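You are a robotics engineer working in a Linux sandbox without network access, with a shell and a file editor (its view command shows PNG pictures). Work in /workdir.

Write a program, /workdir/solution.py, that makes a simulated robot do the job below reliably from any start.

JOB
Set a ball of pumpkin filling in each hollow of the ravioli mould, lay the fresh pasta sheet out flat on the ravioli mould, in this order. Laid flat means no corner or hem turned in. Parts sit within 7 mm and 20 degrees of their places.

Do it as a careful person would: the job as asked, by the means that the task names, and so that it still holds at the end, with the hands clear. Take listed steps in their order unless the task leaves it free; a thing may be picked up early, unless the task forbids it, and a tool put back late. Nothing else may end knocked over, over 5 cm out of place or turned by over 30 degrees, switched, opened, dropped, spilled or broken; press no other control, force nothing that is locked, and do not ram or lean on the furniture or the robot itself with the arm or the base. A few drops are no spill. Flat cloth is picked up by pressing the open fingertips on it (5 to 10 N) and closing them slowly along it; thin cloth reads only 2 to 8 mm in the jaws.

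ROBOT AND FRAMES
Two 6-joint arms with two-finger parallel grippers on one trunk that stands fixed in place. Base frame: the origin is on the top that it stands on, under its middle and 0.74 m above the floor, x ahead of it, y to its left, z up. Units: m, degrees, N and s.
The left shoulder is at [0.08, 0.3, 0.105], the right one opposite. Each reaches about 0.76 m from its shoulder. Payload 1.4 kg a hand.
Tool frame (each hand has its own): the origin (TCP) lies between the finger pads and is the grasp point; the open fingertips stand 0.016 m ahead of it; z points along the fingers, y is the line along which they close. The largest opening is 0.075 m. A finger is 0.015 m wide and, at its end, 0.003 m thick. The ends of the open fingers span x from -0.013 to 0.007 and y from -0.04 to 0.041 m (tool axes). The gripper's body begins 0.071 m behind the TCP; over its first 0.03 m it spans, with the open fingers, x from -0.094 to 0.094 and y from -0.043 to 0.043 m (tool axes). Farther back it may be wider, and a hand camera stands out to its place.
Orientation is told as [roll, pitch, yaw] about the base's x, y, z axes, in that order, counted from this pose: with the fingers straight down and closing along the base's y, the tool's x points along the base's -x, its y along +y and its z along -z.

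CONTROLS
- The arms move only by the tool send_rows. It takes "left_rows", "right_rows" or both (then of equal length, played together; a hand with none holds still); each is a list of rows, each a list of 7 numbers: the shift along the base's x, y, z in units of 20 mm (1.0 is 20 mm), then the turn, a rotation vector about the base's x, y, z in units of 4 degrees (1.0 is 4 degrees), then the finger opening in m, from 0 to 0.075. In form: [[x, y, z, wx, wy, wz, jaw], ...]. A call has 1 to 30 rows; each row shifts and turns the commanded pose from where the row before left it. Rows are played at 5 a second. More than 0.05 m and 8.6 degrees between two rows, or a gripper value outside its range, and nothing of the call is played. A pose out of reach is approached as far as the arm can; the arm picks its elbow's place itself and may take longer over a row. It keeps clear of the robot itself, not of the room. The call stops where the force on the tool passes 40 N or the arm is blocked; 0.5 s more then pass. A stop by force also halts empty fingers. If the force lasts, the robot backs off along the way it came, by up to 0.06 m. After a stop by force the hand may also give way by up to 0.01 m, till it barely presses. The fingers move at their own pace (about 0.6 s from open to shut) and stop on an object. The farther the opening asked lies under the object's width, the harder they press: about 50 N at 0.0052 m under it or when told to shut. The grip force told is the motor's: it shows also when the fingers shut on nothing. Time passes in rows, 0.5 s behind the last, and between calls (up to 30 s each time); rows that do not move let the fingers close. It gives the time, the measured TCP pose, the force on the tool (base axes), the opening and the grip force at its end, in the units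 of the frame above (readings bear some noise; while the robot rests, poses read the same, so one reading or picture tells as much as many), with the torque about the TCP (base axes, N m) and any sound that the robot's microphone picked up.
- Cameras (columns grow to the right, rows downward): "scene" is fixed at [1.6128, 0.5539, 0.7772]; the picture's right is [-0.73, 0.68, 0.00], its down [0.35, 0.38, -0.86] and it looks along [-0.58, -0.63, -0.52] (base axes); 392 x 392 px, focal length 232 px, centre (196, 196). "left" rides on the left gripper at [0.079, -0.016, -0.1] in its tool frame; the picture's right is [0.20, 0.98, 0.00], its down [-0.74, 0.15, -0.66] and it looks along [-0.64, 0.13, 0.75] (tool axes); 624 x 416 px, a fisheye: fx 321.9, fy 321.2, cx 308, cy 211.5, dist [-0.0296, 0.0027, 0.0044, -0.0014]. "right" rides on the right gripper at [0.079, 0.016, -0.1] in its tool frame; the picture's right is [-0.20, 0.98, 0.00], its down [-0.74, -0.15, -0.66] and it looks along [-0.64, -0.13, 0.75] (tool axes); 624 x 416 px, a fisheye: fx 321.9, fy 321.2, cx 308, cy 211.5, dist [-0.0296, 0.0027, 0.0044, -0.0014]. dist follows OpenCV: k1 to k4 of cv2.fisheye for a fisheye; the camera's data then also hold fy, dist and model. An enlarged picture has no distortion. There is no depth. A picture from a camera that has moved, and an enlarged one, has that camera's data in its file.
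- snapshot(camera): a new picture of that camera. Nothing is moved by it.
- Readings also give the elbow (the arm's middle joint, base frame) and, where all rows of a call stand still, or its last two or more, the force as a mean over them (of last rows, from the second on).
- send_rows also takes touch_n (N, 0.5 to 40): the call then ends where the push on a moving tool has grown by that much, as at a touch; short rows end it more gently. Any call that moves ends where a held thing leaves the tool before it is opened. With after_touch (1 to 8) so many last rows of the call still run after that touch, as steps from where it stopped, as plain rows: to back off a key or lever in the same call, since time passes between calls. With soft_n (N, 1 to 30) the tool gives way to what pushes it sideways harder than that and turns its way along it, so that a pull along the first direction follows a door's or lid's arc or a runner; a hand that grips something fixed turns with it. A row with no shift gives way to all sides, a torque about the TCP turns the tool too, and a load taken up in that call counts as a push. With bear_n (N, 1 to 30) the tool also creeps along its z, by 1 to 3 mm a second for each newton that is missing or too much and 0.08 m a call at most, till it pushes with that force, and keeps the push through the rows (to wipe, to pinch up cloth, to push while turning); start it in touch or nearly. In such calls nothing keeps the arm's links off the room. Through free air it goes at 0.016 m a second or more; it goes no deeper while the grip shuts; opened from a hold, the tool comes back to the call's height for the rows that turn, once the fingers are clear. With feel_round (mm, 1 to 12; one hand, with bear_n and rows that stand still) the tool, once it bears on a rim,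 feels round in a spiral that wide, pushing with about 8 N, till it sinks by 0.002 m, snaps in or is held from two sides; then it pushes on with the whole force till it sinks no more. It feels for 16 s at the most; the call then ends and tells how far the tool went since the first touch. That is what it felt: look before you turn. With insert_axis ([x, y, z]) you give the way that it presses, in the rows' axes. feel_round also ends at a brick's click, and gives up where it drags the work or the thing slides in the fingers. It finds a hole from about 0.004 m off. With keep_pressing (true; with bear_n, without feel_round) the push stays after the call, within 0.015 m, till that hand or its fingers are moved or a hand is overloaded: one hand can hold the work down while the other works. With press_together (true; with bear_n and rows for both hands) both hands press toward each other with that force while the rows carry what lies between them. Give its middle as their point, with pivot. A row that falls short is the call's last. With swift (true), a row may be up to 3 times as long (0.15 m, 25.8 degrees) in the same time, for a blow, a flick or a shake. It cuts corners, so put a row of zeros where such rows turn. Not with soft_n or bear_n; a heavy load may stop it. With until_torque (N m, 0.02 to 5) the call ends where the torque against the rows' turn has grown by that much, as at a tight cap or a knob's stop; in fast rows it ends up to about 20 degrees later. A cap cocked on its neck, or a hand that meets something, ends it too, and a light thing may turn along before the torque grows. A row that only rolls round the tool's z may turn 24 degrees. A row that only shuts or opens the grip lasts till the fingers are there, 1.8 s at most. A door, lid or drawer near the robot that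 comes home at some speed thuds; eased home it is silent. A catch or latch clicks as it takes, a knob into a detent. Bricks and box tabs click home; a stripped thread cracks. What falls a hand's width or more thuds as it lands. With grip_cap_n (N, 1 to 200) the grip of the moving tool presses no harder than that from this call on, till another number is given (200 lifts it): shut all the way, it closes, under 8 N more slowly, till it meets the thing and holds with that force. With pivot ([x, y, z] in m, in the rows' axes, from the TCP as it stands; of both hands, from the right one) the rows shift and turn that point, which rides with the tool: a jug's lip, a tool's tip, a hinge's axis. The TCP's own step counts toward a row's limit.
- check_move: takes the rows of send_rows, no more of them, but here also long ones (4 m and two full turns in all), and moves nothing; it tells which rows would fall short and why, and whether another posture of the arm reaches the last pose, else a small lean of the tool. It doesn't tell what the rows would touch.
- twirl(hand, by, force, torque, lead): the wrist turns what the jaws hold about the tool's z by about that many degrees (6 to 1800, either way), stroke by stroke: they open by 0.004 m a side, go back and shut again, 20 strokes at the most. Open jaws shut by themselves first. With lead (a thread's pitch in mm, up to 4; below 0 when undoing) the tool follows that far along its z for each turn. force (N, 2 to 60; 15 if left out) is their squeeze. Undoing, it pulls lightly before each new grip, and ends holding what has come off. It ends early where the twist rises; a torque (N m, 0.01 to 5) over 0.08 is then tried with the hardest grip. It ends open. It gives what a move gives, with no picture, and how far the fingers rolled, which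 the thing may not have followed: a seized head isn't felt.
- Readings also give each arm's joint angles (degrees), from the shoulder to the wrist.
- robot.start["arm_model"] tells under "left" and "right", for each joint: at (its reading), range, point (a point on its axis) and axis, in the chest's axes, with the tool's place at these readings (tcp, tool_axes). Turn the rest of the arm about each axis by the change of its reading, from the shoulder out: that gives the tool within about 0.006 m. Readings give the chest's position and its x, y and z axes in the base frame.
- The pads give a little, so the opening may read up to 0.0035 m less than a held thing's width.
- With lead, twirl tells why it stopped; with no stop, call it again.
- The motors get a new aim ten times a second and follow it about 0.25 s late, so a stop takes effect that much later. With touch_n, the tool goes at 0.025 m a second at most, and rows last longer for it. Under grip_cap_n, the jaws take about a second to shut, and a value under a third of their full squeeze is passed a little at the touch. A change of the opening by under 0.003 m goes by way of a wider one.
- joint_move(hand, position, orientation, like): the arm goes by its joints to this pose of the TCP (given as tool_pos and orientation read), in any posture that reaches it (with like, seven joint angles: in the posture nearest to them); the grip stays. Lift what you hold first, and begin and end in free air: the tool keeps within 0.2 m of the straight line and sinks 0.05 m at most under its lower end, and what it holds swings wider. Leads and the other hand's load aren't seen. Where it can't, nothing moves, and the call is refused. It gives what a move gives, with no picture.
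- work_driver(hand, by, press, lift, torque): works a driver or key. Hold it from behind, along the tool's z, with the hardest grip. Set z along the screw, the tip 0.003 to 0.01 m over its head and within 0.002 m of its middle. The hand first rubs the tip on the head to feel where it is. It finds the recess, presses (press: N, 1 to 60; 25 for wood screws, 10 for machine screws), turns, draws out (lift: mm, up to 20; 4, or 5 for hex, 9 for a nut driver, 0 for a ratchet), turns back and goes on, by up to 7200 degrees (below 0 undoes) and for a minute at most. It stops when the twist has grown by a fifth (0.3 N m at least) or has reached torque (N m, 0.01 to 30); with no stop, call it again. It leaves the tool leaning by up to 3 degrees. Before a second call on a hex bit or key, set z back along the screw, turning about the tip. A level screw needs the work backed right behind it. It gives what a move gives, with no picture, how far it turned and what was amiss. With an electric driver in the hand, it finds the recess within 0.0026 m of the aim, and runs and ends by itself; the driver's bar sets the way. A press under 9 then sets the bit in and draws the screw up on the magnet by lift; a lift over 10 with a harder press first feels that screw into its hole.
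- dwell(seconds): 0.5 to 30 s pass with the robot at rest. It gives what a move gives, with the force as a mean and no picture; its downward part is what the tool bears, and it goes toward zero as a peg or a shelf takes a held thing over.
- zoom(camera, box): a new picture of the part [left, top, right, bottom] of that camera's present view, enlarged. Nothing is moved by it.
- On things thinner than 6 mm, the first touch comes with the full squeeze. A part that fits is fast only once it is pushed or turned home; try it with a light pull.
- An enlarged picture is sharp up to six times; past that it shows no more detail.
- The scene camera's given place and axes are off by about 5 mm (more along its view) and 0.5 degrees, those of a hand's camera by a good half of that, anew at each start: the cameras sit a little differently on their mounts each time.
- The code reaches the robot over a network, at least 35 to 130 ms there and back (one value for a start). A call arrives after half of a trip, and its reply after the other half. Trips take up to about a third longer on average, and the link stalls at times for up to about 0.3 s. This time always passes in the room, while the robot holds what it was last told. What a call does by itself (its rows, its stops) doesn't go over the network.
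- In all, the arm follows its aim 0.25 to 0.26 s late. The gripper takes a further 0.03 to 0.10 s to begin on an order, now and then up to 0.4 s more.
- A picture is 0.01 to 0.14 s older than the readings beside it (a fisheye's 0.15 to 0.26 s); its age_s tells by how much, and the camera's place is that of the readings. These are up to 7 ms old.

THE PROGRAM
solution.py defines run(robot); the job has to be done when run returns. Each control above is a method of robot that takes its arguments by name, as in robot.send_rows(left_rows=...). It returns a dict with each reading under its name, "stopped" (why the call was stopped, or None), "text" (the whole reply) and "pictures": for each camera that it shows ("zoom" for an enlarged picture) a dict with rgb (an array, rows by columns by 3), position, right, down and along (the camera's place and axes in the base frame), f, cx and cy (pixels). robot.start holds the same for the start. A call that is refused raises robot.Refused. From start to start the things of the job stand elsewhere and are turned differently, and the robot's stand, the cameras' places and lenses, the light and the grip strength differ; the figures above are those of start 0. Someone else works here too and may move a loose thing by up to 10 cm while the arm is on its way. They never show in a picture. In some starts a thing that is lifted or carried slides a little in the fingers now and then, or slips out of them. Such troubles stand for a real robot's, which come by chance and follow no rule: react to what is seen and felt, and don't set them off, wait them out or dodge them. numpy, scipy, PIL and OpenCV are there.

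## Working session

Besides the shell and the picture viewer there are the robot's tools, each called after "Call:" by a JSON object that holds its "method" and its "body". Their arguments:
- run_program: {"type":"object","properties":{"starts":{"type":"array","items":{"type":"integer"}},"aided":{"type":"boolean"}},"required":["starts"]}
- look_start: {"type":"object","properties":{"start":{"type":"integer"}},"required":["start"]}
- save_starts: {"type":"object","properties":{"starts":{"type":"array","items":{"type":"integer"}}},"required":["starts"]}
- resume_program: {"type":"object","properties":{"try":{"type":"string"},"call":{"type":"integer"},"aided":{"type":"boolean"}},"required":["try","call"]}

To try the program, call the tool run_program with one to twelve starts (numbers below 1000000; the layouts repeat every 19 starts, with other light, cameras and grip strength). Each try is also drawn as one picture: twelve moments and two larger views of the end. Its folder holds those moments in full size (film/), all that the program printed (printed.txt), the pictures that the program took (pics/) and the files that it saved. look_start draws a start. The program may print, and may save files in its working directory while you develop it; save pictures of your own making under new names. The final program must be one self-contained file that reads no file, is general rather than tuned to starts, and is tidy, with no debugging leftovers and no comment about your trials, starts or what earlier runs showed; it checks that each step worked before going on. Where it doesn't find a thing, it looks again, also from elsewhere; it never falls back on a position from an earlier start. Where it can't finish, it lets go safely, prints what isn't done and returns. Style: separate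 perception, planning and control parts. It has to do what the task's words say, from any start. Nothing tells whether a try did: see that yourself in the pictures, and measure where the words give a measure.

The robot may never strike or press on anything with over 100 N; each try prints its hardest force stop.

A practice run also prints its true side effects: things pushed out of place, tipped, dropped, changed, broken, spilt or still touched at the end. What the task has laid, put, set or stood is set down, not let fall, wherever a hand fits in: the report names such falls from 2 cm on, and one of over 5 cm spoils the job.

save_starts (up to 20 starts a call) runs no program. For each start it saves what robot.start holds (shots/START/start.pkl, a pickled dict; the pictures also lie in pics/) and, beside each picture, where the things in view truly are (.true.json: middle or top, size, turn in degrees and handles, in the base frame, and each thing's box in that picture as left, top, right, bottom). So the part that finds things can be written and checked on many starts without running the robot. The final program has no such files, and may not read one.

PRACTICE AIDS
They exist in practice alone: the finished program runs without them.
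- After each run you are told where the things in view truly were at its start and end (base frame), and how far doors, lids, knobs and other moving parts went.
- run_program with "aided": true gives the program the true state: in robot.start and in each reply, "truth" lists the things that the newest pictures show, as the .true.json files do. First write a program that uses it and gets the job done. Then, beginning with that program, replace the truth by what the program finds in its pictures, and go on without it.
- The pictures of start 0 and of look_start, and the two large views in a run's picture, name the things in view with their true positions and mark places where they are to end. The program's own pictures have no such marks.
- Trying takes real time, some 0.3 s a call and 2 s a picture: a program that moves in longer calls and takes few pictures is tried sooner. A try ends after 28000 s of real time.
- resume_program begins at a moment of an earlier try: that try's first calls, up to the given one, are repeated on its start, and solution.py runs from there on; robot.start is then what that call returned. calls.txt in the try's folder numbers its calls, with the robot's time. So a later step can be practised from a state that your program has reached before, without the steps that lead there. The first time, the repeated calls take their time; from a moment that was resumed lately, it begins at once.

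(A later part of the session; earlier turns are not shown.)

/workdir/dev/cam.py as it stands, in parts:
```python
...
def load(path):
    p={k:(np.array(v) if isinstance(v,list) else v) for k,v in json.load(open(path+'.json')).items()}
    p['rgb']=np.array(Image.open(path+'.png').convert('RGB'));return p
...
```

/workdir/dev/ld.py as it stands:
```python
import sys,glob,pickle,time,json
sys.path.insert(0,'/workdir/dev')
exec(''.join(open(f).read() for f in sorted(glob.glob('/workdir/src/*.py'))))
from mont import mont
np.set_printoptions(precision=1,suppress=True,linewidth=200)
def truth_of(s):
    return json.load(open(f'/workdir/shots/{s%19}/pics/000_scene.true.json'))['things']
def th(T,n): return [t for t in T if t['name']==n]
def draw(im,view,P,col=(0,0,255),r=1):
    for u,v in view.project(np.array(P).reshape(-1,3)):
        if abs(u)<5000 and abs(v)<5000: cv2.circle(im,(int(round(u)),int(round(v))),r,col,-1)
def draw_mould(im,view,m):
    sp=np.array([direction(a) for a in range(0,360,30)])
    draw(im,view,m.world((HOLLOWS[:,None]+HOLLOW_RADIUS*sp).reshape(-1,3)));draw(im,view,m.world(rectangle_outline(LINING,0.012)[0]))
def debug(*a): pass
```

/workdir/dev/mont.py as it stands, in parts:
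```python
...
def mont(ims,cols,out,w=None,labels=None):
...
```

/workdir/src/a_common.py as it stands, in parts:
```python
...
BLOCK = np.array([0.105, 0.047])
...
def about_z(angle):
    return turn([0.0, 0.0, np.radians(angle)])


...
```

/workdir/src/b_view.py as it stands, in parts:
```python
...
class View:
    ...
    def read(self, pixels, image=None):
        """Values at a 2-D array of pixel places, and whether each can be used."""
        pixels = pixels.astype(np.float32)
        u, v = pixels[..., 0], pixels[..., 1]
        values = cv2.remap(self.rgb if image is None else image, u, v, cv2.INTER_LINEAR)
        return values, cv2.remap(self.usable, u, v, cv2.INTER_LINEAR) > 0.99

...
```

```bash
cd /workdir && cat src/p_arm.py src/q_search.py src/r_fill.py src/z_run.py
```

```text
# ================================================================ CONTROL

class Unfinished(Exception):
    """The job cannot go on."""


class Arm:
    """One arm: its readings, its moves and its camera."""

    def __init__(self, robot, side):
        self.robot, self.side = robot, side
        self.kinematics = Kinematics(robot.start['arm_model'][side], np.array(robot.start['chest position']))
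        self._note(robot.start)
        self.home = self.aim = self.tool
        self.jaw = min(self.opening, FULL_OPENING)
        self.mount_errors = []

    def _note(self, reply):
        self.tool = Pose(np.array(reply[self.side + '_tool_pos']), attitude(*reply[self.side + '_orientation']))
        self.opening = reply[self.side + '_gripper_width']
        self.force = np.array(reply[self.side + '_contact_force'])

    def play(self, poses, jaws=None, **options):
        """Go through poses, one a row. False if the move was stopped or fell short."""
        jaws = [self.jaw] * len(poses) if jaws is None else jaws
        rows = [[*map(float, (b.p - a.p) / 0.02), *map(float, np.degrees(turn_of(b.R @ a.R.T)) / 4), float(jaw)]
                for a, b, jaw in zip([self.aim] + poses, poses, jaws)]
        self.jaw = float(jaws[-1])
        for first in range(0, len(rows), 30):
            reply = self.robot.send_rows(**{self.side + '_rows': rows[first:first + 30]}, **options)
            self._note(reply)
            if reply['stopped'] or 'out of reach' in reply['text']:
                self.aim = self.tool
                return False
        self.aim = poses[-1]
        return True

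    def line(self, goal, step=0.02, rest=1, **options):
        return self.play(straight(self.aim, goal, step) + [goal] * rest, **options)

    def shift(self, offset, step=0.02, rest=1, **options):
        """Move by an offset from where the tool is read to be."""
        return self.line(Pose(self.aim.p + offset, self.aim.R), step, rest, **options)

    def settle(self, point, step=0.01, tolerance=0.0008):
        """Bring the read TCP to a point in free air, making up for what the soft joints leave."""
        if not self.line(Pose(point, self.aim.R), step):
            return False
        for _ in range(3):
            left = point - self.tool.p
            if np.linalg.norm(left) < tolerance or np.linalg.norm(left) > 0.008:
                break
            if not self.shift(left, step):
                return False
        return True

    def rise(self, height, step=0.02):
        """Go straight up to a height, leaning the hand if it must."""
        if self.aim.p[2] > height - 0.003:
            return True
        path = straight(self.aim, Pose(at_height(self.aim.p, height), self.aim.R), step)
        path = [self.aim] + [self.kinematics.leaned(pose, 2) or pose for pose in path]
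        return self.play([pose for a, b in zip(path, path[1:]) for pose in straight(a, b, 1.1 * step)])

    def travel(self, goal, clearance=0.085, step=0.035):
        """Go to a pose, keeping the TCP at least as high as clearance on the way."""
        if flat_distance(self.aim.p, goal.p) < 0.012:
            clearance = 0
        over = Pose(at_height(goal.p, max(goal.p[2], clearance)), goal.R)
        over = self.kinematics.leaned(over, 2) or over
        return (self.rise(clearance)
                and self.play(self.kinematics.arc(self.aim, over, step) + straight(over, goal, 0.02) + [goal]))

    def set_jaws(self, opening, rows=3, **options):
        return self.play([self.aim] * rows, [opening] * rows, **options)

    def look(self):
        picture = self.robot.snapshot(camera=self.side)['pictures'][self.side]
        if self.opening > 0.045 and len(self.mount_errors) < 9:
            error = mount_error(picture, self.tool, self.opening)
            if error is not None:
                self.mount_errors += [error] * (3 if self.opening > 0.07 else 1)
        mount = np.median(self.mount_errors, 0) if self.mount_errors else np.zeros(3)
        return hand_view(picture, self.tool, self.opening, mount)


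class Workplace:
    """The robot, and where it last saw the things."""

    SCENE_SPOTS = ((0.42, 0.18), (0.2, -0.12), (0.2, 0.45), (0.5, -0.35), (0.55, 0.55), (0.15, -0.55))

    def __init__(self, robot):
        self.robot = robot
        self.arms = [Arm(robot, side) for side in ('left', 'right')]
        self.scene = View(robot.start['pictures']['scene'])
        self.active = None
        self.mould = None

    def use(self, arm):
        """Hand the work to an arm; the other one goes out of its way."""
        if self.active not in (None, arm):
            self.active.travel(self.active.home, 0.12)
        self.active = arm
        return arm

    def nearest_arm(self, *points):
        """The arm at work while it reaches the points with ease, else the one that reaches them best."""
        def strain(arm):
            return max(arm.kinematics.radius(point) for point in points) - 0.12 * (arm is self.active)
        return min(self.arms, key=strain)

    def scene_view(self, point, half):
        """An enlarged picture of the scene camera round a point, or None if that is out of its sight."""
        size = np.array(self.scene.rgb.shape[1::-1])
        pixel = self.scene.project(at_height(point, MOULD_TOP))
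        depth = self.scene.camera.local(at_height(point, MOULD_TOP))[2]
        if depth < 0.1:
            return None
        radius = np.clip(half * self.scene.focal[0] / depth, 25, size.min() / 2)
        if np.any(np.abs(pixel - size / 2) > size / 2 + radius / 2):
            return None
        pixel = np.clip(pixel, radius, size - radius)
        box = [int(value) for value in np.r_[pixel - radius, pixel + radius]]
        return View(self.robot.zoom(camera='scene', box=box)['pictures']['zoom'])

    def hand_view(self, point, **where):
        """Take a hand's camera over a point; gives its view, or None if it cannot get there."""
        arm = self.use(self.nearest_arm(point))
        pose = view_pose(arm.kinematics, point, **where)
        if pose is None:
            return None
        arm.jaw = FULL_OPENING if arm.jaw > 0.01 else arm.jaw
        arm.travel(pose)
        return arm.look()

    def searches(self, *hints):
        """Views of the table for a thing that is not in sight: from the scene camera, then from the hands."""
        for point in hints + tuple(np.array([x, y, 0]) for x, y in self.SCENE_SPOTS):
            yield self.scene_view(point, 0.3)
        for point in hints:
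            yield self.hand_view(point, height=0.16, back=0.07)
        for arm in self.arms:
            inward = -np.sign(arm.kinematics.base[1])
            for radius, azimuth in ((0.36, 0), (0.36, 65), (0.2, 25), (0.25, -55)):
                self.use(arm)
                point = arm.kinematics.base + radius * direction(inward * azimuth)
                yield self.hand_view(point)
                for x, y in self.SCENE_SPOTS[:3]:
                    yield self.scene_view(np.array([x, y, 0]), 0.3)

    def search(self, finder, *hints):
        for view in self.searches(*hints):
            found = None if view is None else finder(view)
            if found is not None:
                return found
        return None

    def track_mould(self, view):
        """The mould in a close view, if it is still where it was."""
        mould = find_mould(view, self.mould.p, 0.025, self.mould.yaw)
        if mould is not None:
            self.mould = mould
        return mould

    def survey_mould(self, others=()):
        """Find the mould and look at the whole of it with a hand's camera; gives that view."""
        def anywhere(view):
            return find_mould(view, np.array([0.35, 0.0, 0.0]), 0.6, tilt_spread=3.0 if view.fisheye is not None else 0.7)

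        guess = self.mould
        for _ in range(4):
            guess = guess or self.search(anywhere, *([] if self.mould is None else [self.mould.p]))
            if guess is None:
                break
            self.use(self.nearest_arm(guess.p, *others))
            view = self.hand_view(guess.p)
            found = None if view is None else find_mould(view, guess.p, 0.15)
            if found is not None:
                if abs(wrap(found.yaw - guess.yaw)) > 90:
                    found = Pose(found.p, found.R @ about_z(180))
                self.mould = found
                if flat_distance(found.p, guess.p) < 0.04:
                    return view
            guess = found
        raise Unfinished('the mould was not found')


def on_table(point):
    """Whether a point lies where the arms can work."""
    return -0.1 < point[0] < 0.8 and abs(point[1]) < 0.85


class Filling:
    """The first step: a ball into each hollow."""

    GRIP = np.array([-0.001, 0.0, 0.012])      # where a ball's middle is held, in tool axes
    OPENING = 0.05
    HOVER = 0.075

    def __init__(self, place):
        self.place = place
        self.filled = np.zeros(len(HOLLOWS), bool)
        self.loose = []
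        self.hints = ()

    def run(self):
        self.find_loose()
        self.inspect()
        for _ in range(20):
            if self.filled.all() and self.inspect().all():
                return
            if not self.loose and not self.find_loose():
                if self.inspect().all():
                    return
                break
            self.move_one()
        raise Unfinished(f'{np.sum(~self.filled)} of the hollows have no ball')

    def hollows(self):
        return self.place.mould.world(HOLLOWS)

    def is_loose(self, point):
        if self.place.mould is None:
            return on_table(point)
        return on_table(point) and all(flat_distance(point, hollow) > 0.02 for hollow in self.hollows())

    def loose_in(self, view):
        """The balls in a view that lie on the table, the platter or the mould, but in no hollow."""
        balls = [ball for ball in find_balls(view) if ball.sight[2] < -0.2]
        found = []
        for ball in balls:
            point = ball.on_level(BALL_HEIGHT)
            distance = np.linalg.norm(point - view.camera.p)
            if np.linalg.norm(ball.p - point) < 0.03 + 0.18 * distance and self.is_loose(point):
                found.append(ball)
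        return found

    def find_loose(self):
        balls = self.place.search(lambda view: self.loose_in(view) or None, *self.hints)
        self.loose = [ball.on_level(BALL_HEIGHT) for ball in balls or []]
        return bool(self.loose)

    def inspect(self):
        """Look at the whole mould and note which hollows hold a ball."""
        view = self.place.survey_mould(self.loose)
        errors = seat_errors(view, self.place.mould)
        self.filled = np.where(np.isnan(errors), self.filled, errors < 0.007)
        return self.filled

    def move_one(self):
        arm = self.place.use(self.place.nearest_arm(self.loose[0], *self.hollows()))
        reach = arm.kinematics.radius
        self.loose.sort(key=reach)
        guess = self.loose.pop(0)
        index = min(np.nonzero(~self.filled)[0], key=lambda i: reach(self.hollows()[i]))
        pitch = ball_pitch(arm.kinematics, guess, self.hollows()[index])
        if pitch is not None and self.take(arm, guess, pitch):
            self.put(arm, index, pitch)

    def take(self, arm, guess, pitch):
        """Close in on the ball nearest a guess, and grip it."""
        axes = attitude(0, pitch, arm.kinematics.camera_yaw(guess))
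        arm.jaw = self.OPENING
        arm.travel(Pose(at_height(guess, self.HOVER), axes), self.HOVER)
        near = False
        for _ in range(6):
            balls = [ball.p for ball in self.loose_in(arm.look()) if ball.whole > 0.4]
            if not balls:
                break
            ball = min(balls, key=lambda point: flat_distance(point, guess))
            if not near:
                self.update_loose([point for point in balls if point is not ball], ball)
            grasp, guess = ball - axes @ self.GRIP, ball
            if near and flat_distance(grasp, arm.tool.p) < 0.007:
                arm.settle(grasp)
                arm.set_jaws(0.0, grip_cap_n=7)
                if self.holds(arm):
                    return True
                arm.set_jaws(self.OPENING)
                break
            near = flat_distance(grasp, arm.tool.p) < 0.025
            if near:
                arm.line(Pose(at_height(grasp, max(arm.aim.p[2] - 0.02, grasp[2] + 0.014)), axes), rest=0)
                arm.line(Pose(grasp + 0.012 * UP, axes), 0.012)
            else:
                arm.travel(Pose(at_height(grasp, self.HOVER), axes), self.HOVER)
        self.hints = (guess,)
        return False

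    def update_loose(self, seen, taken):
        unseen = [old for old in self.loose if all(flat_distance(old, new) > 0.035 for new in seen + [taken])]
        self.loose = seen + unseen

    @staticmethod
    def holds(arm):
        return 0.018 < arm.opening < 0.036

    def put(self, arm, index, pitch):
        """Carry the held ball over a hollow, centre it by sight and let it down."""
        target = self.hollows()[index]
        axes = attitude(0, pitch, arm.kinematics.camera_yaw(target))
        arm.travel(Pose(at_height(target - axes @ self.GRIP, self.HOVER - 0.008), axes), self.HOVER, 0.03)
        for attempt in range(7):
            if not self.holds(arm):
                self.hints = (arm.tool.p,)
                self.loose = []
                return
            view = arm.look()
            mould = self.place.track_mould(view)
            if mould is None:
                self.inspect()
                index = min(np.nonzero(~self.filled)[0], key=lambda i: flat_distance(self.hollows()[i], target))
                arm.travel(Pose(at_height(self.hollows()[index] - axes @ self.GRIP, self.HOVER), axes), self.HOVER)
                continue
            held = self.held_ball(arm, view)
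            level = levelling(mould)
            error = level @ (mould.world(HOLLOWS[index]) - held)
            tips = mould.local(arm.tool.world([[x, y, FINGER_REACH] for x in (-0.005, 0.005) for y in (-0.017, 0.017)]))
            error[2] = 0.0015 - tips[:, 2].min()
            sideways = np.hypot(*error[:2])
            debug('put', index, 'err', error * 1000, 'held', arm.tool.local(held) * 1000)
            if error[2] > -0.003 and (sideways < 0.0013 or attempt > 3 and sideways < 0.003):
                break
            if sideways > 0.004 and error[2] < -0.008:
                arm.shift(at_height(error, 0), rest=0)
                arm.settle(arm.aim.p + (error[2] + 0.005) * UP)
            else:
                arm.settle(arm.tool.p + error)
        arm.set_jaws(arm.opening + 0.009)
        arm.rise(self.HOVER)
        self.filled[index] = True

    def held_ball(self, arm, view):
        expected = arm.tool.world(self.GRIP)
        balls = [ball.p for ball in find_balls(view) if np.linalg.norm(ball.p - expected) < 0.014]
        return min(balls, key=lambda point: np.linalg.norm(point - expected), default=expected)


def run(robot):
    place = Workplace(robot)
    try:
        Filling(place).run()
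    except Unfinished as reason:
        print('Not done:', reason)
```

View /workdir/start0/pics/000_scene.png

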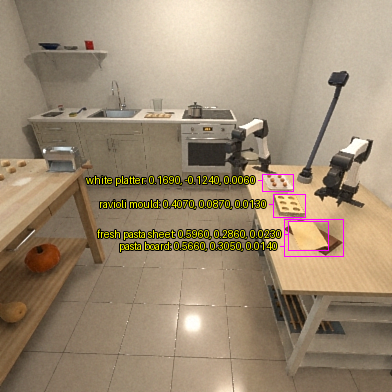

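```bash
cd /workdir && cat dev/lib0.py dev/e4.py dev/mont.py; ls runs runs/006_start4 runs/009_start1; cat shots/0/pics/000_scene.true.json | head -c 3000
```

```text
import json, time, pickle
import numpy as np, cv2
from scipy.spatial.transform import Rotation as Rot
np.set_printoptions(precision=4,suppress=True,linewidth=200)
DOWN=np.diag([-1.,1.,-1.])
def rpy2R(rpy): return Rot.from_euler('xyz',rpy,degrees=True).as_matrix()@DOWN
def R2rpy(R): return Rot.from_matrix(R@DOWN).as_euler('xyz',degrees=True)
def rotv(v): return cv2.Rodrigues(np.asarray(v,float))[0]
def logR(R): return Rot.from_matrix(R).as_rotvec()
def Rz(a): return rotv([0,0,np.radians(a)])
class Kin:
    def __init__(s,m,chest):
        s.idx=idx=[i for i in range(7) if np.linalg.norm(m['axis'][i])>0.5]
        s.at=np.radians(np.array(m['at'])[idx]); s.rng=np.radians(np.array(m['range'])[idx])
        s.pt=np.array(m['point'])[idx]+chest; s.ax=np.array(m['axis'])[idx]; s.ax/=np.linalg.norm(s.ax,axis=1)[:,None]
        s.tcp=np.array(m['tcp'])+chest; s.R=Rot.from_matrix(np.array(m['tool_axes']).T).as_matrix()
        s.base=s.pt[0][:2]
    def fk(s,q):
        R=np.eye(3);t=np.zeros(3);pts=[];axs=[]
        for i in range(6):
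            pts.append(R@s.pt[i]+t);axs.append(R@s.ax[i])
            r=rotv(s.ax[i]*(q[i]-s.at[i]))
            t=t+R@(s.pt[i]-r@s.pt[i]);R=R@r
        return R@s.tcp+t,R@s.R,np.array(pts),np.array(axs)
    def ik(s,p,R,q0=None,margin=3):
        lo,hi=s.rng[:,0]+np.radians(margin),s.rng[:,1]-np.radians(margin)
        if q0 is None:
            w=p-0.15*R[:,2]
            a=np.arctan2(w[1]-s.base[1],w[0]-s.base[0])
            q0=np.radians([0,15,100,50,90,0.]);q0[0]=a*np.sign(s.ax[0][2])
            R1=s.fk(q0)[1]
            y=R1.T@R[:,1]
            q0[5]=np.arctan2(-y[0],y[1])*np.sign(s.ax[5]@s.R[:,2])
        q=np.clip(q0,lo,hi)
        for _ in range(40):
            a,b,pts,axs=s.fk(q)
            e=np.r_[p-a,0.15*logR(R@b.T)]
            if np.linalg.norm(e)<2e-4: return q
            J=np.vstack([np.cross(axs,a-pts).T,0.15*axs.T])
            dq=np.linalg.solve(J.T@J+1e-5*np.eye(6),J.T@e)
            q=np.clip(q+dq*min(1,0.4/np.abs(dq).max()),lo,hi)
        return None
class Hand:
    def __init__(s,robot,side):
        s.robot,s.side=robot,side
        st=robot.start
        am=st.get('arm_model') or ARM_MODEL
        s.kin=Kin(am[side],np.array(st['chest position']))
        s.read(st); s.jaw=float(min(0.075,s.width)); s.cp,s.cR=s.p.copy(),s.R.copy()
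    def read(s,r):
        s.last=r;k=s.side
        s.p=np.array(r[k+'_tool_pos']);s.R=rpy2R(r[k+'_orientation']);s.q=np.radians(np.array(r[k+'_joint angles'])[s.kin.idx])
        s.f=np.array(r[k+'_contact_force']);s.width=r[k+'_gripper_width'];s.gf=r[k+'_grasp_force']
    def play(s,poses,jaws=None,**kw):
        rows=[];p,R=s.cp,s.cR
        for i,(a,b) in enumerate(poses):
            if jaws is not None: s.jaw=float(jaws[i])
            rows.append([float(x) for x in np.r_[(a-p)/0.02,np.degrees(logR(b@R.T))/4]]+[s.jaw]);p,R=a,b
        for i in range(0,len(rows),30):
            r=s.robot.send_rows(**{s.side+'_rows':rows[i:i+30]},**kw)
            s.read(r)
            extra=[l for l in r['text'].split('\n') if not l.startswith(('left_','right_','time_s','chest','left joints','right joints'))]
            if extra: print('   !',extra)
            if r['stopped'] or any('out of reach' in k for k in r):
                s.cp,s.cR=s.p.copy(),s.R.copy();return False
        s.cp,s.cR=p,R
        if 'bear_n' in kw: s.cp=s.p.copy()
        return True
    def line(s,p,R=None,step=0.03,turn=7,jaw=None,hold=0,**kw):
        p=np.array(p,float);R=s.cR if R is None else R
        d=p-s.cp;w=logR(R@s.cR.T)
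        n=int(max(1,np.ceil(np.linalg.norm(d)/step),np.ceil(np.degrees(np.linalg.norm(w))/turn)))
        if jaw is not None: s.jaw=jaw
        return s.play([(s.cp+d*i/n,rotv(w*i/n)@s.cR) for i in range(1,n+1)]+[(p,R)]*hold,**kw)
    def swing(s,p,R,hold=0):
        p=np.array(p,float)
        q=s.kin.ik(p,R)
        if q is None: print('UNREACHABLE',p,R2rpy(R));return False
        q0=s.q
        for n in range(1,200):
            P=[s.kin.fk(q0+(q-q0)*i/n)[:2] for i in range(1,n+1)]
            A=[(s.cp,s.cR)]+P
            if all(np.linalg.norm(a[0]-b[0])<0.04 and np.degrees(np.linalg.norm(logR(a[1]@b[1].T)))<8 for a,b in zip(A,A[1:])):break
        return s.play(P+[P[-1]]*hold)
    def tilted(s,p,yaw,lean):
        a=np.arctan2(p[1]-s.kin.base[1],p[0]-s.kin.base[0])
        return rotv(np.radians(lean)*np.array([np.sin(a),-np.cos(a),0]))@Rz(yaw)@DOWN
    def best(s,p,yaw,lean0=0):
        for lean in range(lean0,70,2):
            R=s.tilted(p,yaw,lean)
            if s.kin.ik(np.array(p,float),R) is not None: return R
        raise RuntimeError('unreachable %s %s'%(p,yaw))
    def az(s,p): return np.degrees(np.arctan2(p[1]-s.kin.base[1],p[0]-s.kin.base[0]))
    def show(s,tag=''):
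        print(tag,'t',s.last['time_s'],'p',s.p,'err',np.round((s.p-s.cp)*1000,1),'rpy',np.round(R2rpy(s.R),1),'f',s.f,'w',s.width,s.gf)
LOG=[]
def snap(robot,h,tag,cam=None,box=None):
    cam=cam or h.side
    r=robot.zoom(camera=cam,box=box) if box is not None else robot.snapshot(camera=cam)
    pic=r['pictures']['zoom' if box is not None else cam]
    LOG.append(dict(tag=tag,cam=cam,pic=pic,p=h.p,R=h.R,q=h.q,w=h.width,truth=r.get('truth')))
    return pic,r.get('truth')
def scene_zoom(robot,h,tag,X,half=0.17):
    sc=SCENE[0]
    d=np.array(X)-sc['position'];z=d@sc['along']
    u,v=sc['cx']+sc['f']*(d@sc['right'])/z, sc['cy']+sc['f']*(d@sc['down'])/z
    r=max(half*sc['f']/z,20)
    u=np.clip(u,r,392-r);v=np.clip(v,r,392-r)
    pic,t=snap(robot,h,tag,'scene',[int(u-r),int(v-r),int(u+r),int(v+r)])
    for x in t or []:
        if 'sheet' in x['name']: print('   sheet',tag,x['centre'],x['own_corners'],x['lies_open'])
    return pic,t
SCENE=[]
def dump(): pickle.dump(LOG,open('log.pkl','wb'))
def thing(truth,name): return [t for t in truth if t['name']==name]
def level(h,ps,yaw,margin=5):
    for k in range(0,70,2):
        for sg in (-1,1):
            R=rpy2R([0,sg*k,yaw])
            if all(h.kin.ik(np.array(p,float),R,margin=margin) is not None for p in ps): return R
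    raise RuntimeError('unreach')
def sheet_pose(T):
    s=thing(T,'fresh pasta sheet')[0];c=np.array(s['own_corners'])
    u=c[1]-c[0]+c[2]-c[3];v=c[3]-c[0]+c[2]-c[1]
    if np.linalg.norm(v)>np.linalg.norm(u):u=v
    return np.array(s['centre']),np.degrees(np.arctan2(u[1],u[0]))
def wrap(a,per=360): return (a+per/2)%per-per/2
Z=np.array([0,0,1.])
def run(robot):
    s=robot.start;SCENE.append(s['pictures']['scene'])
    h=Hand(robot,'left')
    T=s['truth']
    m=np.array(thing(T,'ravioli mould')[0]['centre']);pl=np.array(thing(T,'white platter')[0]['centre']);sh=np.array(thing(T,'fresh pasta sheet')[0]['centre'])
    try:
        for a in (75,-10,-80):
            p=np.r_[h.kin.base+0.16*np.array([np.cos(np.radians(a)),np.sin(np.radians(a))]),0.14]
            h.swing(p,h.best(p,a),hold=2);snap(robot,h,'survey')
        for name,c in (('platter',pl),('mould',m),('sheet',sh)):
            a=h.az(c);u=np.array([np.cos(np.radians(a)),np.sin(np.radians(a)),0])
            r=np.linalg.norm(c[:2]-h.kin.base)
            for back,z in ((min(0.04,r-0.12),0.14),(0.0,0.07)):
                if name=='sheet': back+=0.04 if z>0.1 else 0.02;z=max(z,0.1)
                p=c-back*u;p[2]=z
                h.swing(p,h.best(p,a),hold=2)
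                snap(robot,h,name)
            if name=='platter':
                for j in (0.02,0.075):
                    h.line(h.cp,jaw=j,hold=5);snap(robot,h,'jaw')
            p[2]=0.14;h.swing(p,h.best(p,a))
        for name,c in (('smould',m),('ssheet',sh)): scene_zoom(robot,h,name,c)
    finally: dump()
import sys,pickle,numpy as np,cv2
def mont(ims,cols,out,w=None,labels=None):
    if w: ims=[cv2.resize(i,(int(w*i.shape[1]/i.shape[0]),w),interpolation=cv2.INTER_AREA if w<i.shape[0] else cv2.INTER_CUBIC) for i in ims]
    H=max(i.shape[0] for i in ims);W=max(i.shape[1] for i in ims)
    rows=(len(ims)+cols-1)//cols
    M=np.zeros((H*rows,W*cols,3),np.uint8)
    for k,i in enumerate(ims):
        if i.ndim==2: i=np.dstack([i]*3)
        i=np.ascontiguousarray(i)
        if labels: cv2.putText(i,str(labels[k]),(3,14),0,0.5,(0,255,255),1)
        M[(k//cols)*H:(k//cols)*H+i.shape[0],(k%cols)*W:(k%cols)*W+i.shape[1]]=i
    cv2.imwrite(out,M[:,:,::-1])
if __name__=='__main__':
    L=pickle.load(open(sys.argv[1]+'/log.pkl','rb'))
    cols=int(sys.argv[2]);w=int(sys.argv[3])
    idx=list(range(len(L)))
    if len(sys.argv)>4: idx=eval(sys.argv[4])
    mont([L[i]['pic']['rgb'].copy() for i in idx],cols,'/workdir/pics/m.png',w,[f"{i} {L[i]['tag']}" for i in idx])
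runs:
002_start1
003_start0
003_start9
004_start0
005_start0
006_start4
007_start5
008_start1
008_start12
008_start13
008_start14
008_start6
008_start8
009_start1
009_start13

runs/006_start4:
calls.txt
film
film.png
log.pkl
pics
printed.txt
solution.py

runs/009_start1:
calls.txt
film
film.png
log.pkl
pics
printed.txt
solution.py
{"time_s": 0.0, "things": [{"name": "ravioli mould", "centre": [0.407, 0.087, 0.013], "size": [0.2, 0.14, 0.026], "yaw": 40.0, "tilt": 0, "foot_top_z": [0.0, 0.026], "box": [273, 194, 305, 217]}, {"name": "fresh pasta sheet", "centre": [0.596, 0.286, 0.023], "corners": [[0.577, 0.172, 0.026], [0.704, 0.307, 0.001], [0.618, 0.396, 0.03], [0.488, 0.267, 0.026]], "top_z": 0.03, "own_corners": [[0.577, 0.172, 0.026], [0.704, 0.307, 0.001], [0.618, 0.396, 0.03], [0.488, 0.267, 0.026]], "lies_open": 0.99, "box": [288, 221, 328, 250]}, {"name": "ravioli mould", "top": [0.407, 0.087, 0.026], "size": [0.192, 0.132], "yaw": 40.0}, {"name": "pasta board", "centre": [0.566, 0.305, 0.014], "size": [0.23, 0.15, 0.028], "yaw": 81.0, "tilt": 0, "foot_top_z": [0.0, 0.028], "box": [284, 219, 343, 256]}, {"name": "white platter", "centre": [0.169, -0.124, 0.006], "size": [0.24, 0.17, 0.012], "yaw": 46.0, "tilt": 0, "foot_top_z": [0.0, 0.012], "box": [262, 174, 293, 191]}]}
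```

```bash
cd /workdir && python3 - <<'E'
import sys;sys.path.insert(0,'dev')
import pickle
from mont import mont
ims=[];lab=[]
for s in (1,8,12,14,6,13):
    L=pickle.load(open(f'runs/008_start{s}/log.pkl','rb'))
    for i in (9,10):
        ims.append(L[i]['pic']['rgb'].copy());lab.append(f'{s} {i}')
mont(ims,3,'pics/m.png',380,lab)
E
cat runs/006_start4/printed.txt | head -60
```

```text
[  0.     -34.     -44.5659]
above t 4.1 p [0.5953 0.2875 0.0579] err [-1.7  0.5 -2.1] rpy [ -0.3 -33.6 -44. ] f [ 3.9  1.2 -0.1] w 0.0449 0.0
   ! ["stopped in row 5 (left hand): the force on the tool changed by as much as was asked; the commanded pose now lies on the row's line, as far along as the tool got"]
touch t 5.7 p [0.5958 0.286  0.0492] err [0. 0. 0.] rpy [ -0.3 -34.  -44.2] f [-2.8  0.6 -1.2] w 0.0449 0.1
   sheet touch [0.597, 0.287, 0.025] [[0.572, 0.177, 0.009], [0.704, 0.313, 0.001], [0.618, 0.396, 0.029], [0.487, 0.266, 0.029]] 0.99
pinch t 10.8 p [0.6045 0.2797 0.0463] err [0. 0. 0.] rpy [  0.2 -35.3 -44.9] f [-1.2  0.3  9. ] w 0.0029 42.8
   sheet pinch [0.604, 0.284, 0.027] [[0.592, 0.186, 0.003], [0.698, 0.312, 0.005], [0.598, 0.379, 0.029], [0.51, 0.275, 0.029]] 0.79
lift t 12.6 p [0.6042 0.2813 0.0674] err [-0.3  1.6 -8.9] rpy [ -0.1 -34.3 -44.6] f [-4.6 -0.7 -1.1] w 0.0029 43.2
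   sheet lift [0.603, 0.284, 0.036] [[0.604, 0.187, 0.01], [0.692, 0.309, 0.007], [0.59, 0.376, 0.029], [0.511, 0.273, 0.029]] 0.77
lift2 t 14.9 p [0.6023 0.2808 0.1266] err [-2.2  1.1 -9.7] rpy [ -0.1 -34.4 -44.7] f [-3.  -0.3 -0.4] w 0.0029 43.6
   sheet lift2 [0.597, 0.285, 0.076] [[0.634, 0.227, 0.026], [0.657, 0.294, 0.023], [0.542, 0.335, 0.051], [0.534, 0.308, 0.043]] 0.28
over t 20.0 p [0.3885 0.0931 0.1253] err [ -2.5   2.1 -11. ] rpy [ -0.2 -33.7 -37.7] f [ 1.6 -1.2 -0.3] w 0.0029 43.5
   sheet over [0.384, 0.1, 0.075] [[0.442, 0.076, 0.027], [0.442, 0.122, 0.024], [0.319, 0.136, 0.05], [0.318, 0.111, 0.042]] 0.25
down t 23.2 p [0.3885 0.0927 0.0705] err [-2.5  1.7 -9.5] rpy [ -0.1 -34.1 -37.6] f [-0.6  0.1  1.2] w 0.0029 43.1
   sheet down [0.385, 0.104, 0.039] [[0.441, 0.075, 0.027], [0.463, 0.152, 0.027], [0.334, 0.172, 0.022], [0.318, 0.117, 0.026]] 0.58
down t 25.1 p [0.3889 0.0924 0.051 ] err [-2.1  1.4 -9. ] rpy [  0.2 -34.  -37.7] f [-0.3  0.   1.4] w 0.0029 42.9
   sheet down [0.387, 0.107, 0.031] [[0.441, 0.074, 0.027], [0.467, 0.161, 0.027], [0.339, 0.179, 0.021], [0.318, 0.116, 0.026]] 0.63
down t 26.5 p [0.3965 0.0882 0.0463] err [ 5.5 -2.8  0.3] rpy [  0.5 -36.6 -37.9] f [-3.2  2.4 13.1] w 0.0029 43.5
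   sheet down [0.396, 0.102, 0.031] [[0.45, 0.07, 0.028], [0.475, 0.157, 0.027], [0.347, 0.176, 0.025], [0.326, 0.109, 0.027]] 0.64
open t 30.1 p [0.4058 0.088  0.0463] err [14.8 -3.   0.3] rpy [  1.7 -38.2 -37.6] f [1.  1.3 3.9] w 0.0448 0.1
   sheet open [0.399, 0.096, 0.031] [[0.448, 0.066, 0.028], [0.482, 0.152, 0.027], [0.355, 0.177, 0.027], [0.328, 0.098, 0.027]] 0.68
   sheet end [0.392, 0.095, 0.031] [[0.44, 0.06, 0.027], [0.484, 0.137, 0.027], [0.363, 0.185, 0.027], [0.315, 0.097, 0.027]] 0.72
```

View /workdir/pics/m.png

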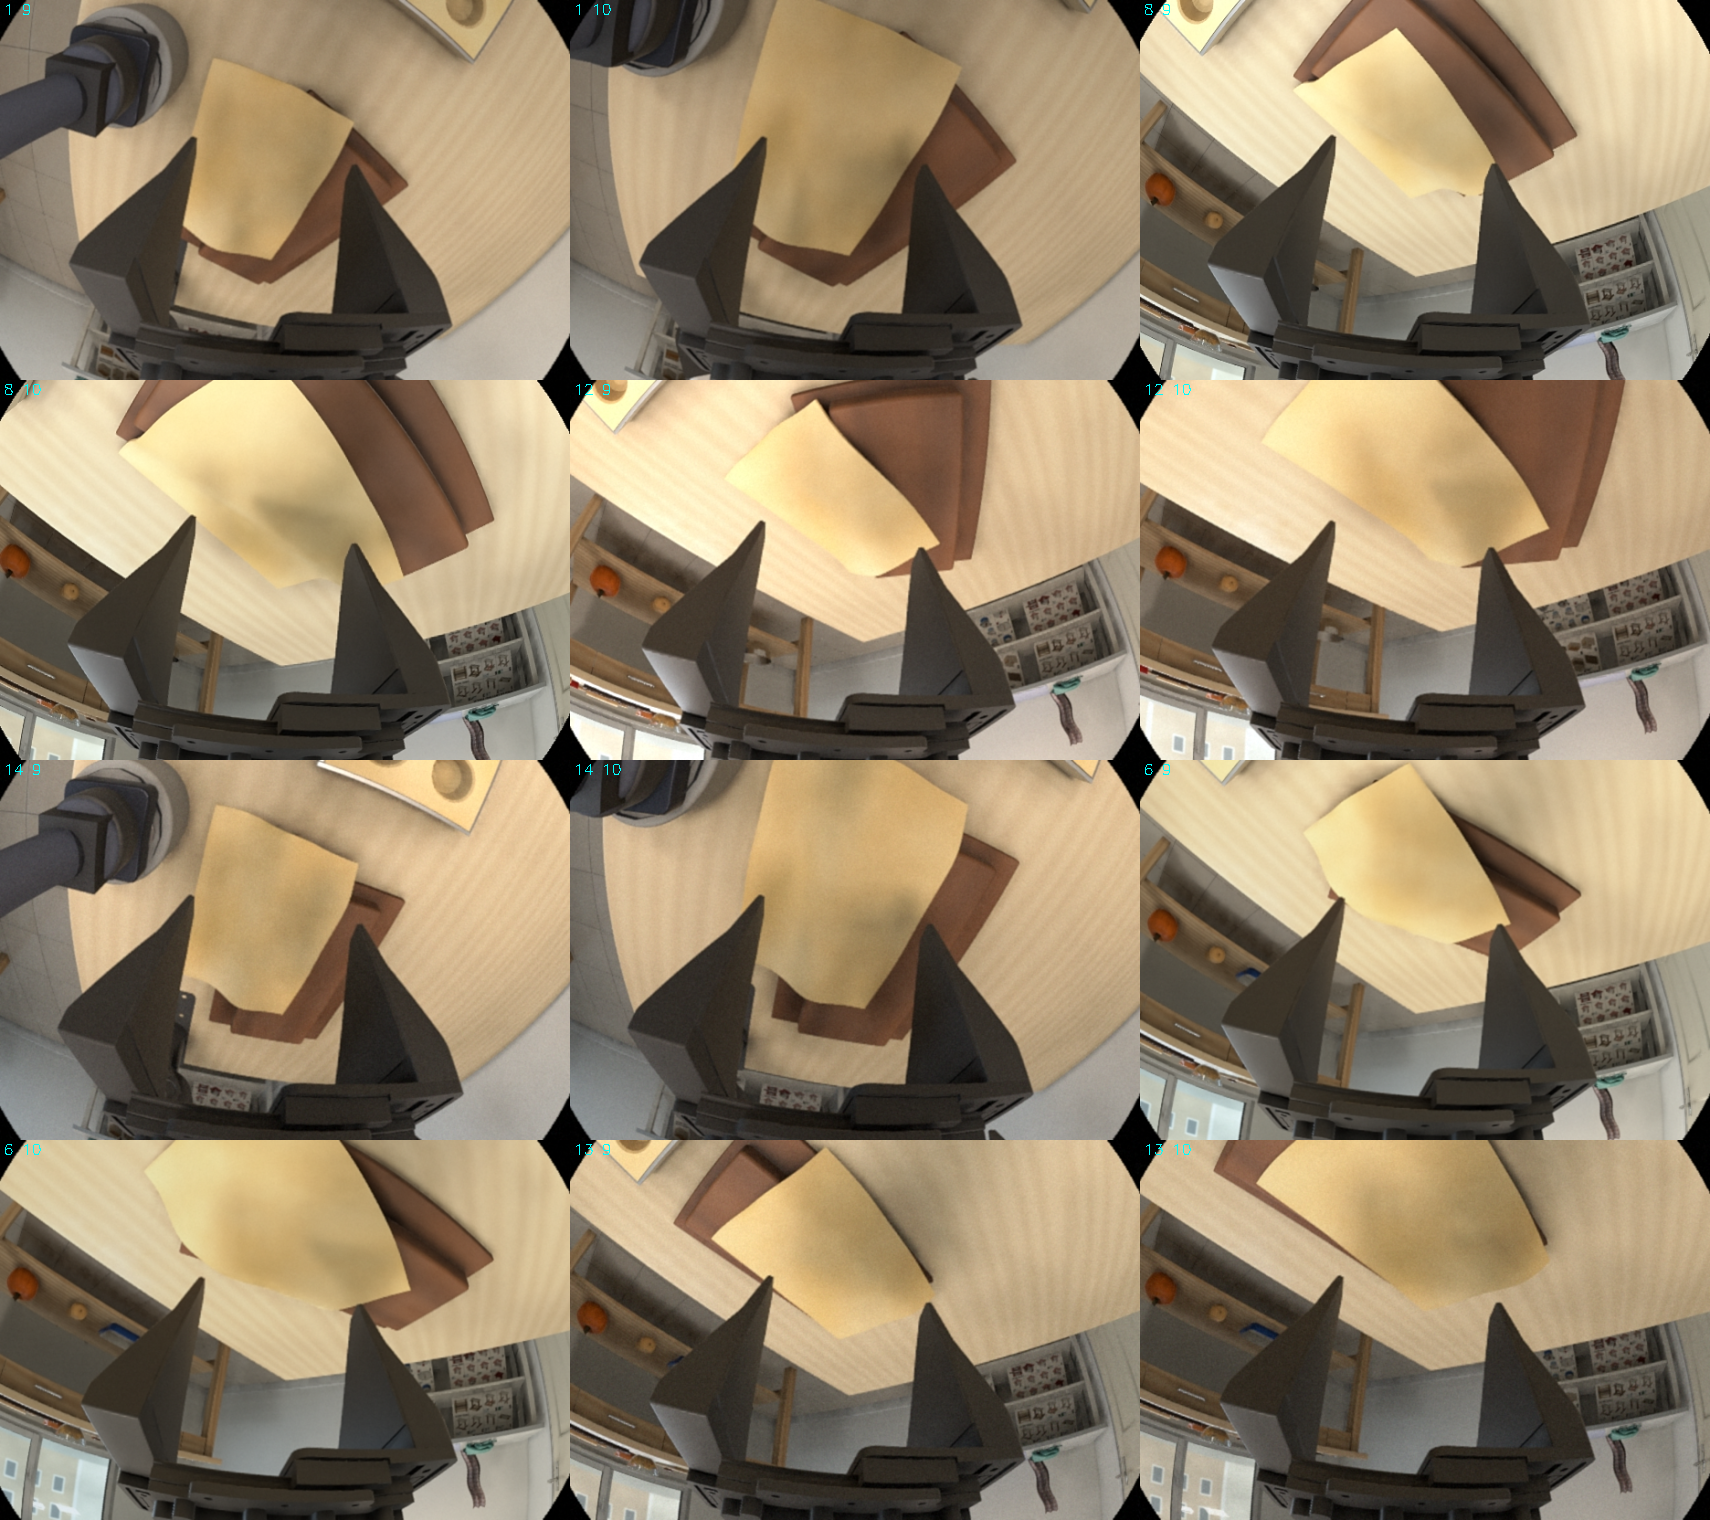

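View /workdir/runs/006_start4/film.png

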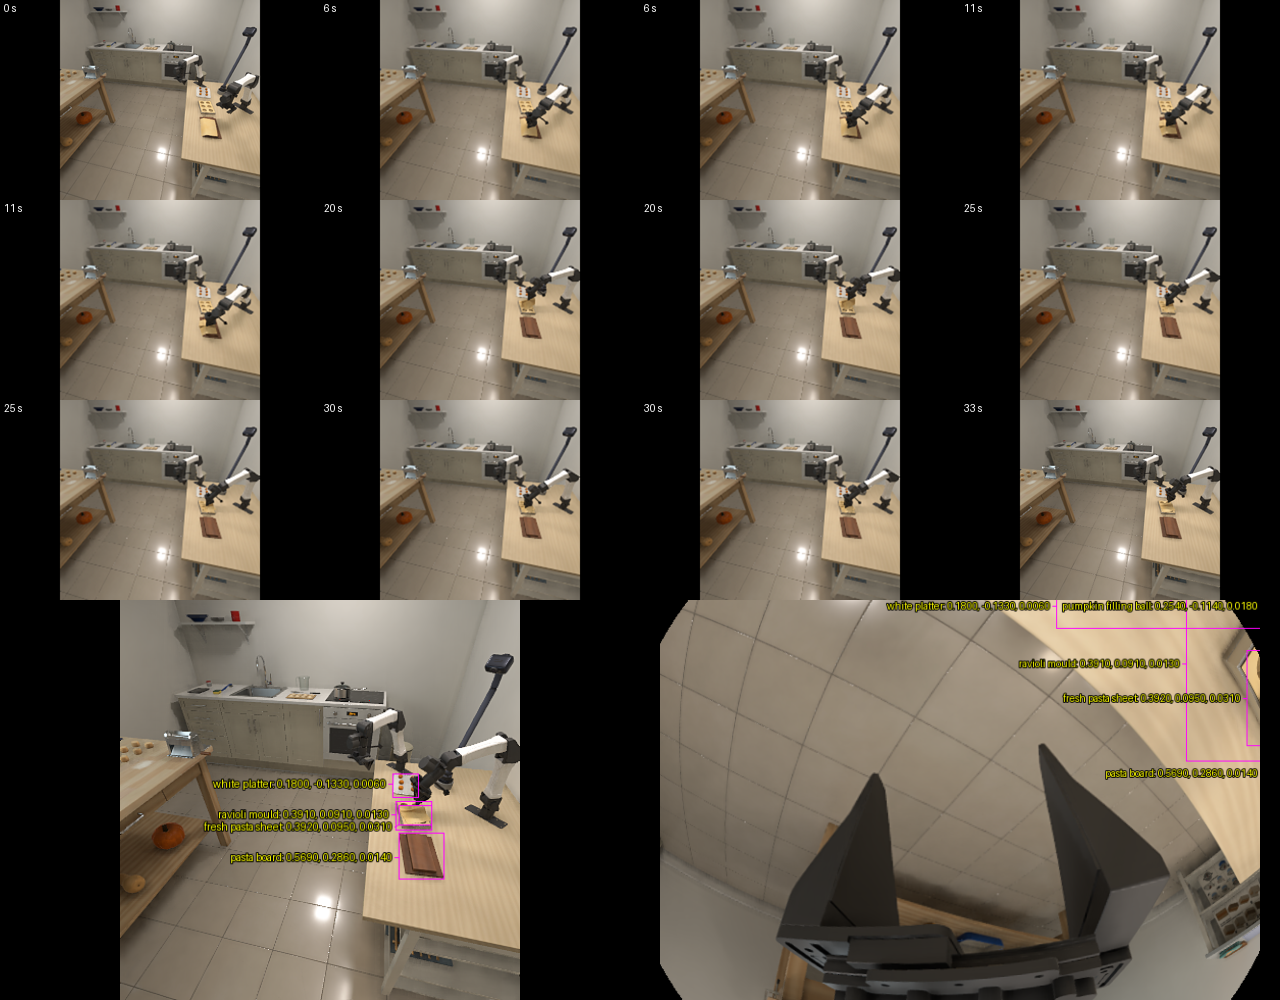

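```bash
cd /workdir && cat > /tmp/lay.py <<'E'
exec(open('/workdir/dev/ld.py').read())
ims=[]
for s in range(19):
    T=truth_of(s)
    im=np.full((330,420,3),255,np.uint8)
    sh=th(T,'fresh pasta sheet');bd=th(T,'pasta board');md=th(T,'ravioli mould')
    if not sh or not bd: print(s,'missing',[t['name'] for t in T]);
    c0=np.array([0.5,0.2]) if s not in(1,9,14) else np.array([0.17,0.1])
    sc=750 if s not in(1,9,14) else 600
    def px(P): P=np.array(P)[...,:2]; return np.round(np.stack([210+(P[...,0]-c0[0])*sc,165-(P[...,1]-c0[1])*sc],-1)).astype(np.int32)
    def rect(t,h,col):
        P=np.array(t['centre'])+np.array([[h[0],h[1],0],[-h[0],h[1],0],[-h[0],-h[1],0],[h[0],-h[1],0]])@about_z(t['yaw']).T
        cv2.polylines(im,[px(P)],True,col,1)
    if bd: rect(bd[0],(0.115,0.075),(150,80,40));rect(bd[0],BLOCK,(150,0,0))
    if md: rect(md[0],(0.1,0.07),(0,0,200))
    if sh:
        C=np.array(sh[0]['own_corners']);cv2.polylines(im,[px(C)],True,(200,160,0),2)
        for c in C: cv2.putText(im,'%d'%round(c[2]*1000),tuple(px(c).tolist()),0,0.45,(0,0,0),1)
        print(s,sh[0]['centre'],C.tolist(),bd and (bd[0]['centre'],bd[0]['yaw']),md and (md[0]['centre'],md[0]['yaw']))
    cv2.circle(im,tuple(px([0.06,0.3]).tolist()),5,(0,0,0),-1)
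    ims.append(im)
mont(ims,5,'/workdir/pics/m.png',None,list(range(19)))
E
python3 /tmp/lay.py
```

```text
0 [0.596, 0.286, 0.023] [[0.577, 0.172, 0.026], [0.704, 0.307, 0.001], [0.618, 0.396, 0.03], [0.488, 0.267, 0.026]] ([0.566, 0.305, 0.014], 81.0) ([0.407, 0.087, 0.013], 40.0)
1 [0.131, -0.076, 0.016] [[0.069, 0.018, 0.001], [0.07, -0.172, 0.001], [0.191, -0.166, 0.029], [0.191, 0.018, 0.032]] ([0.187, -0.112, 0.014], -109.0) ([0.206, 0.22, 0.013], -95.0)
2 [0.597, 0.287, 0.024] [[0.573, 0.178, 0.001], [0.707, 0.312, 0.01], [0.617, 0.396, 0.029], [0.487, 0.265, 0.029]] ([0.587, 0.313, 0.014], 37.0) ([0.4, 0.122, 0.013], 49.0)
3 [0.597, 0.286, 0.024] [[0.575, 0.178, 0.001], [0.711, 0.307, 0.023], [0.617, 0.395, 0.029], [0.49, 0.266, 0.015]] ([0.615, 0.325, 0.014], 30.0) ([0.387, 0.072, 0.013], 50.0)
4 [0.597, 0.287, 0.025] [[0.572, 0.177, 0.009], [0.704, 0.313, 0.001], [0.617, 0.396, 0.029], [0.487, 0.266, 0.029]] ([0.569, 0.286, 0.014], 49.0) ([0.391, 0.091, 0.013], 53.0)
5 [0.598, 0.286, 0.026] [[0.577, 0.172, 0.026], [0.704, 0.308, 0.001], [0.618, 0.396, 0.029], [0.497, 0.264, 0.001]] ([0.595, 0.302, 0.014], 75.0) ([0.404, 0.093, 0.013], 61.0)
6 [0.598, 0.287, 0.024] [[0.578, 0.18, 0.001], [0.703, 0.309, 0.001], [0.617, 0.396, 0.029], [0.494, 0.266, 0.001]] ([0.615, 0.334, 0.014], 76.0) ([0.396, 0.1, 0.013], 42.0)
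7 [0.597, 0.287, 0.027] [[0.577, 0.172, 0.029], [0.703, 0.311, 0.001], [0.617, 0.396, 0.029], [0.488, 0.266, 0.019]] ([0.591, 0.29, 0.014], 60.0) ([0.387, 0.077, 0.013], 31.0)
8 [0.596, 0.287, 0.019] [[0.571, 0.176, 0.001], [0.706, 0.31, 0.001], [0.619, 0.395, 0.029], [0.488, 0.265, 0.029]] ([0.553, 0.316, 0.014], 57.0) ([0.403, 0.08, 0.013], 42.0)
9 [0.131, -0.075, 0.023] [[0.07, 0.02, 0.001], [0.072, -0.17, 0.003], [0.193, -0.166, 0.029], [0.193, 0.018, 0.029]] ([0.162, -0.072, 0.014], -94.0) ([0.213, 0.207, 0.013], -80.0)
10 [0.597, 0.287, 0.019] [[0.572, 0.176, 0.001], [0.707, 0.311, 0.001], [0.619, 0.395, 0.029], [0.489, 0.265, 0.029]] ([0.567, 0.333, 0.014], 50.0) ([0.4, 0.097, 0.013], 43.0)
11 [0.596, 0.288, 0.023] [[0.571, 0.178, 0.001], [0.705, 0.313, 0.001], [0.617, 0.396, 0.029], [0.487, 0.266, 0.026]] ([0.597, 0.33, 0.014], 45.0) ([0.371, 0.086, 0.013], 33.0)
12 [0.597, 0.287, 0.016] [[0.576, 0.177, 0.001], [0.71, 0.312, 0.007], [0.617, 0.393, 0.029], [0.487, 0.266, 0.022]] ([0.578, 0.351, 0.014], 18.0) ([0.38, 0.093, 0.013], 32.0)
13 [0.598, 0.286, 0.026] [[0.577, 0.172, 0.029], [0.711, 0.307, 0.028], [0.62, 0.394, 0.016], [0.494, 0.261, 0.003]] ([0.595, 0.254, 0.014], 50.0) ([0.401, 0.094, 0.013], 39.0)
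14 [0.131, -0.075, 0.018] [[0.069, 0.02, 0.001], [0.071, -0.17, 0.001], [0.192, -0.166, 0.029], [0.191, 0.014, 0.015]] ([0.187, -0.12, 0.014], -88.0) ([0.192, 0.179, 0.013], -86.0)
15 [0.597, 0.287, 0.021] [[0.573, 0.177, 0.001], [0.707, 0.313, 0.002], [0.618, 0.395, 0.029], [0.489, 0.265, 0.022]] ([0.599, 0.339, 0.014], 36.0) ([0.395, 0.079, 0.013], 60.0)
16 [0.597, 0.287, 0.027] [[0.573, 0.18, 0.001], [0.711, 0.307, 0.029], [0.618, 0.394, 0.017], [0.487, 0.266, 0.028]] ([0.607, 0.298, 0.014], 29.0) ([0.411, 0.093, 0.013], 28.0)
17 [0.597, 0.287, 0.023] [[0.576, 0.18, 0.001], [0.703, 0.305, 0.004], [0.617, 0.395, 0.024], [0.487, 0.265, 0.029]] ([0.558, 0.304, 0.014], 14.0) ([0.388, 0.069, 0.013], 29.0)
18 [0.598, 0.286, 0.026] [[0.577, 0.175, 0.017], [0.707, 0.308, 0.013], [0.617, 0.396, 0.029], [0.494, 0.265, 0.001]] ([0.619, 0.306, 0.014], 68.0) ([0.409, 0.084, 0.013], 26.0)
```

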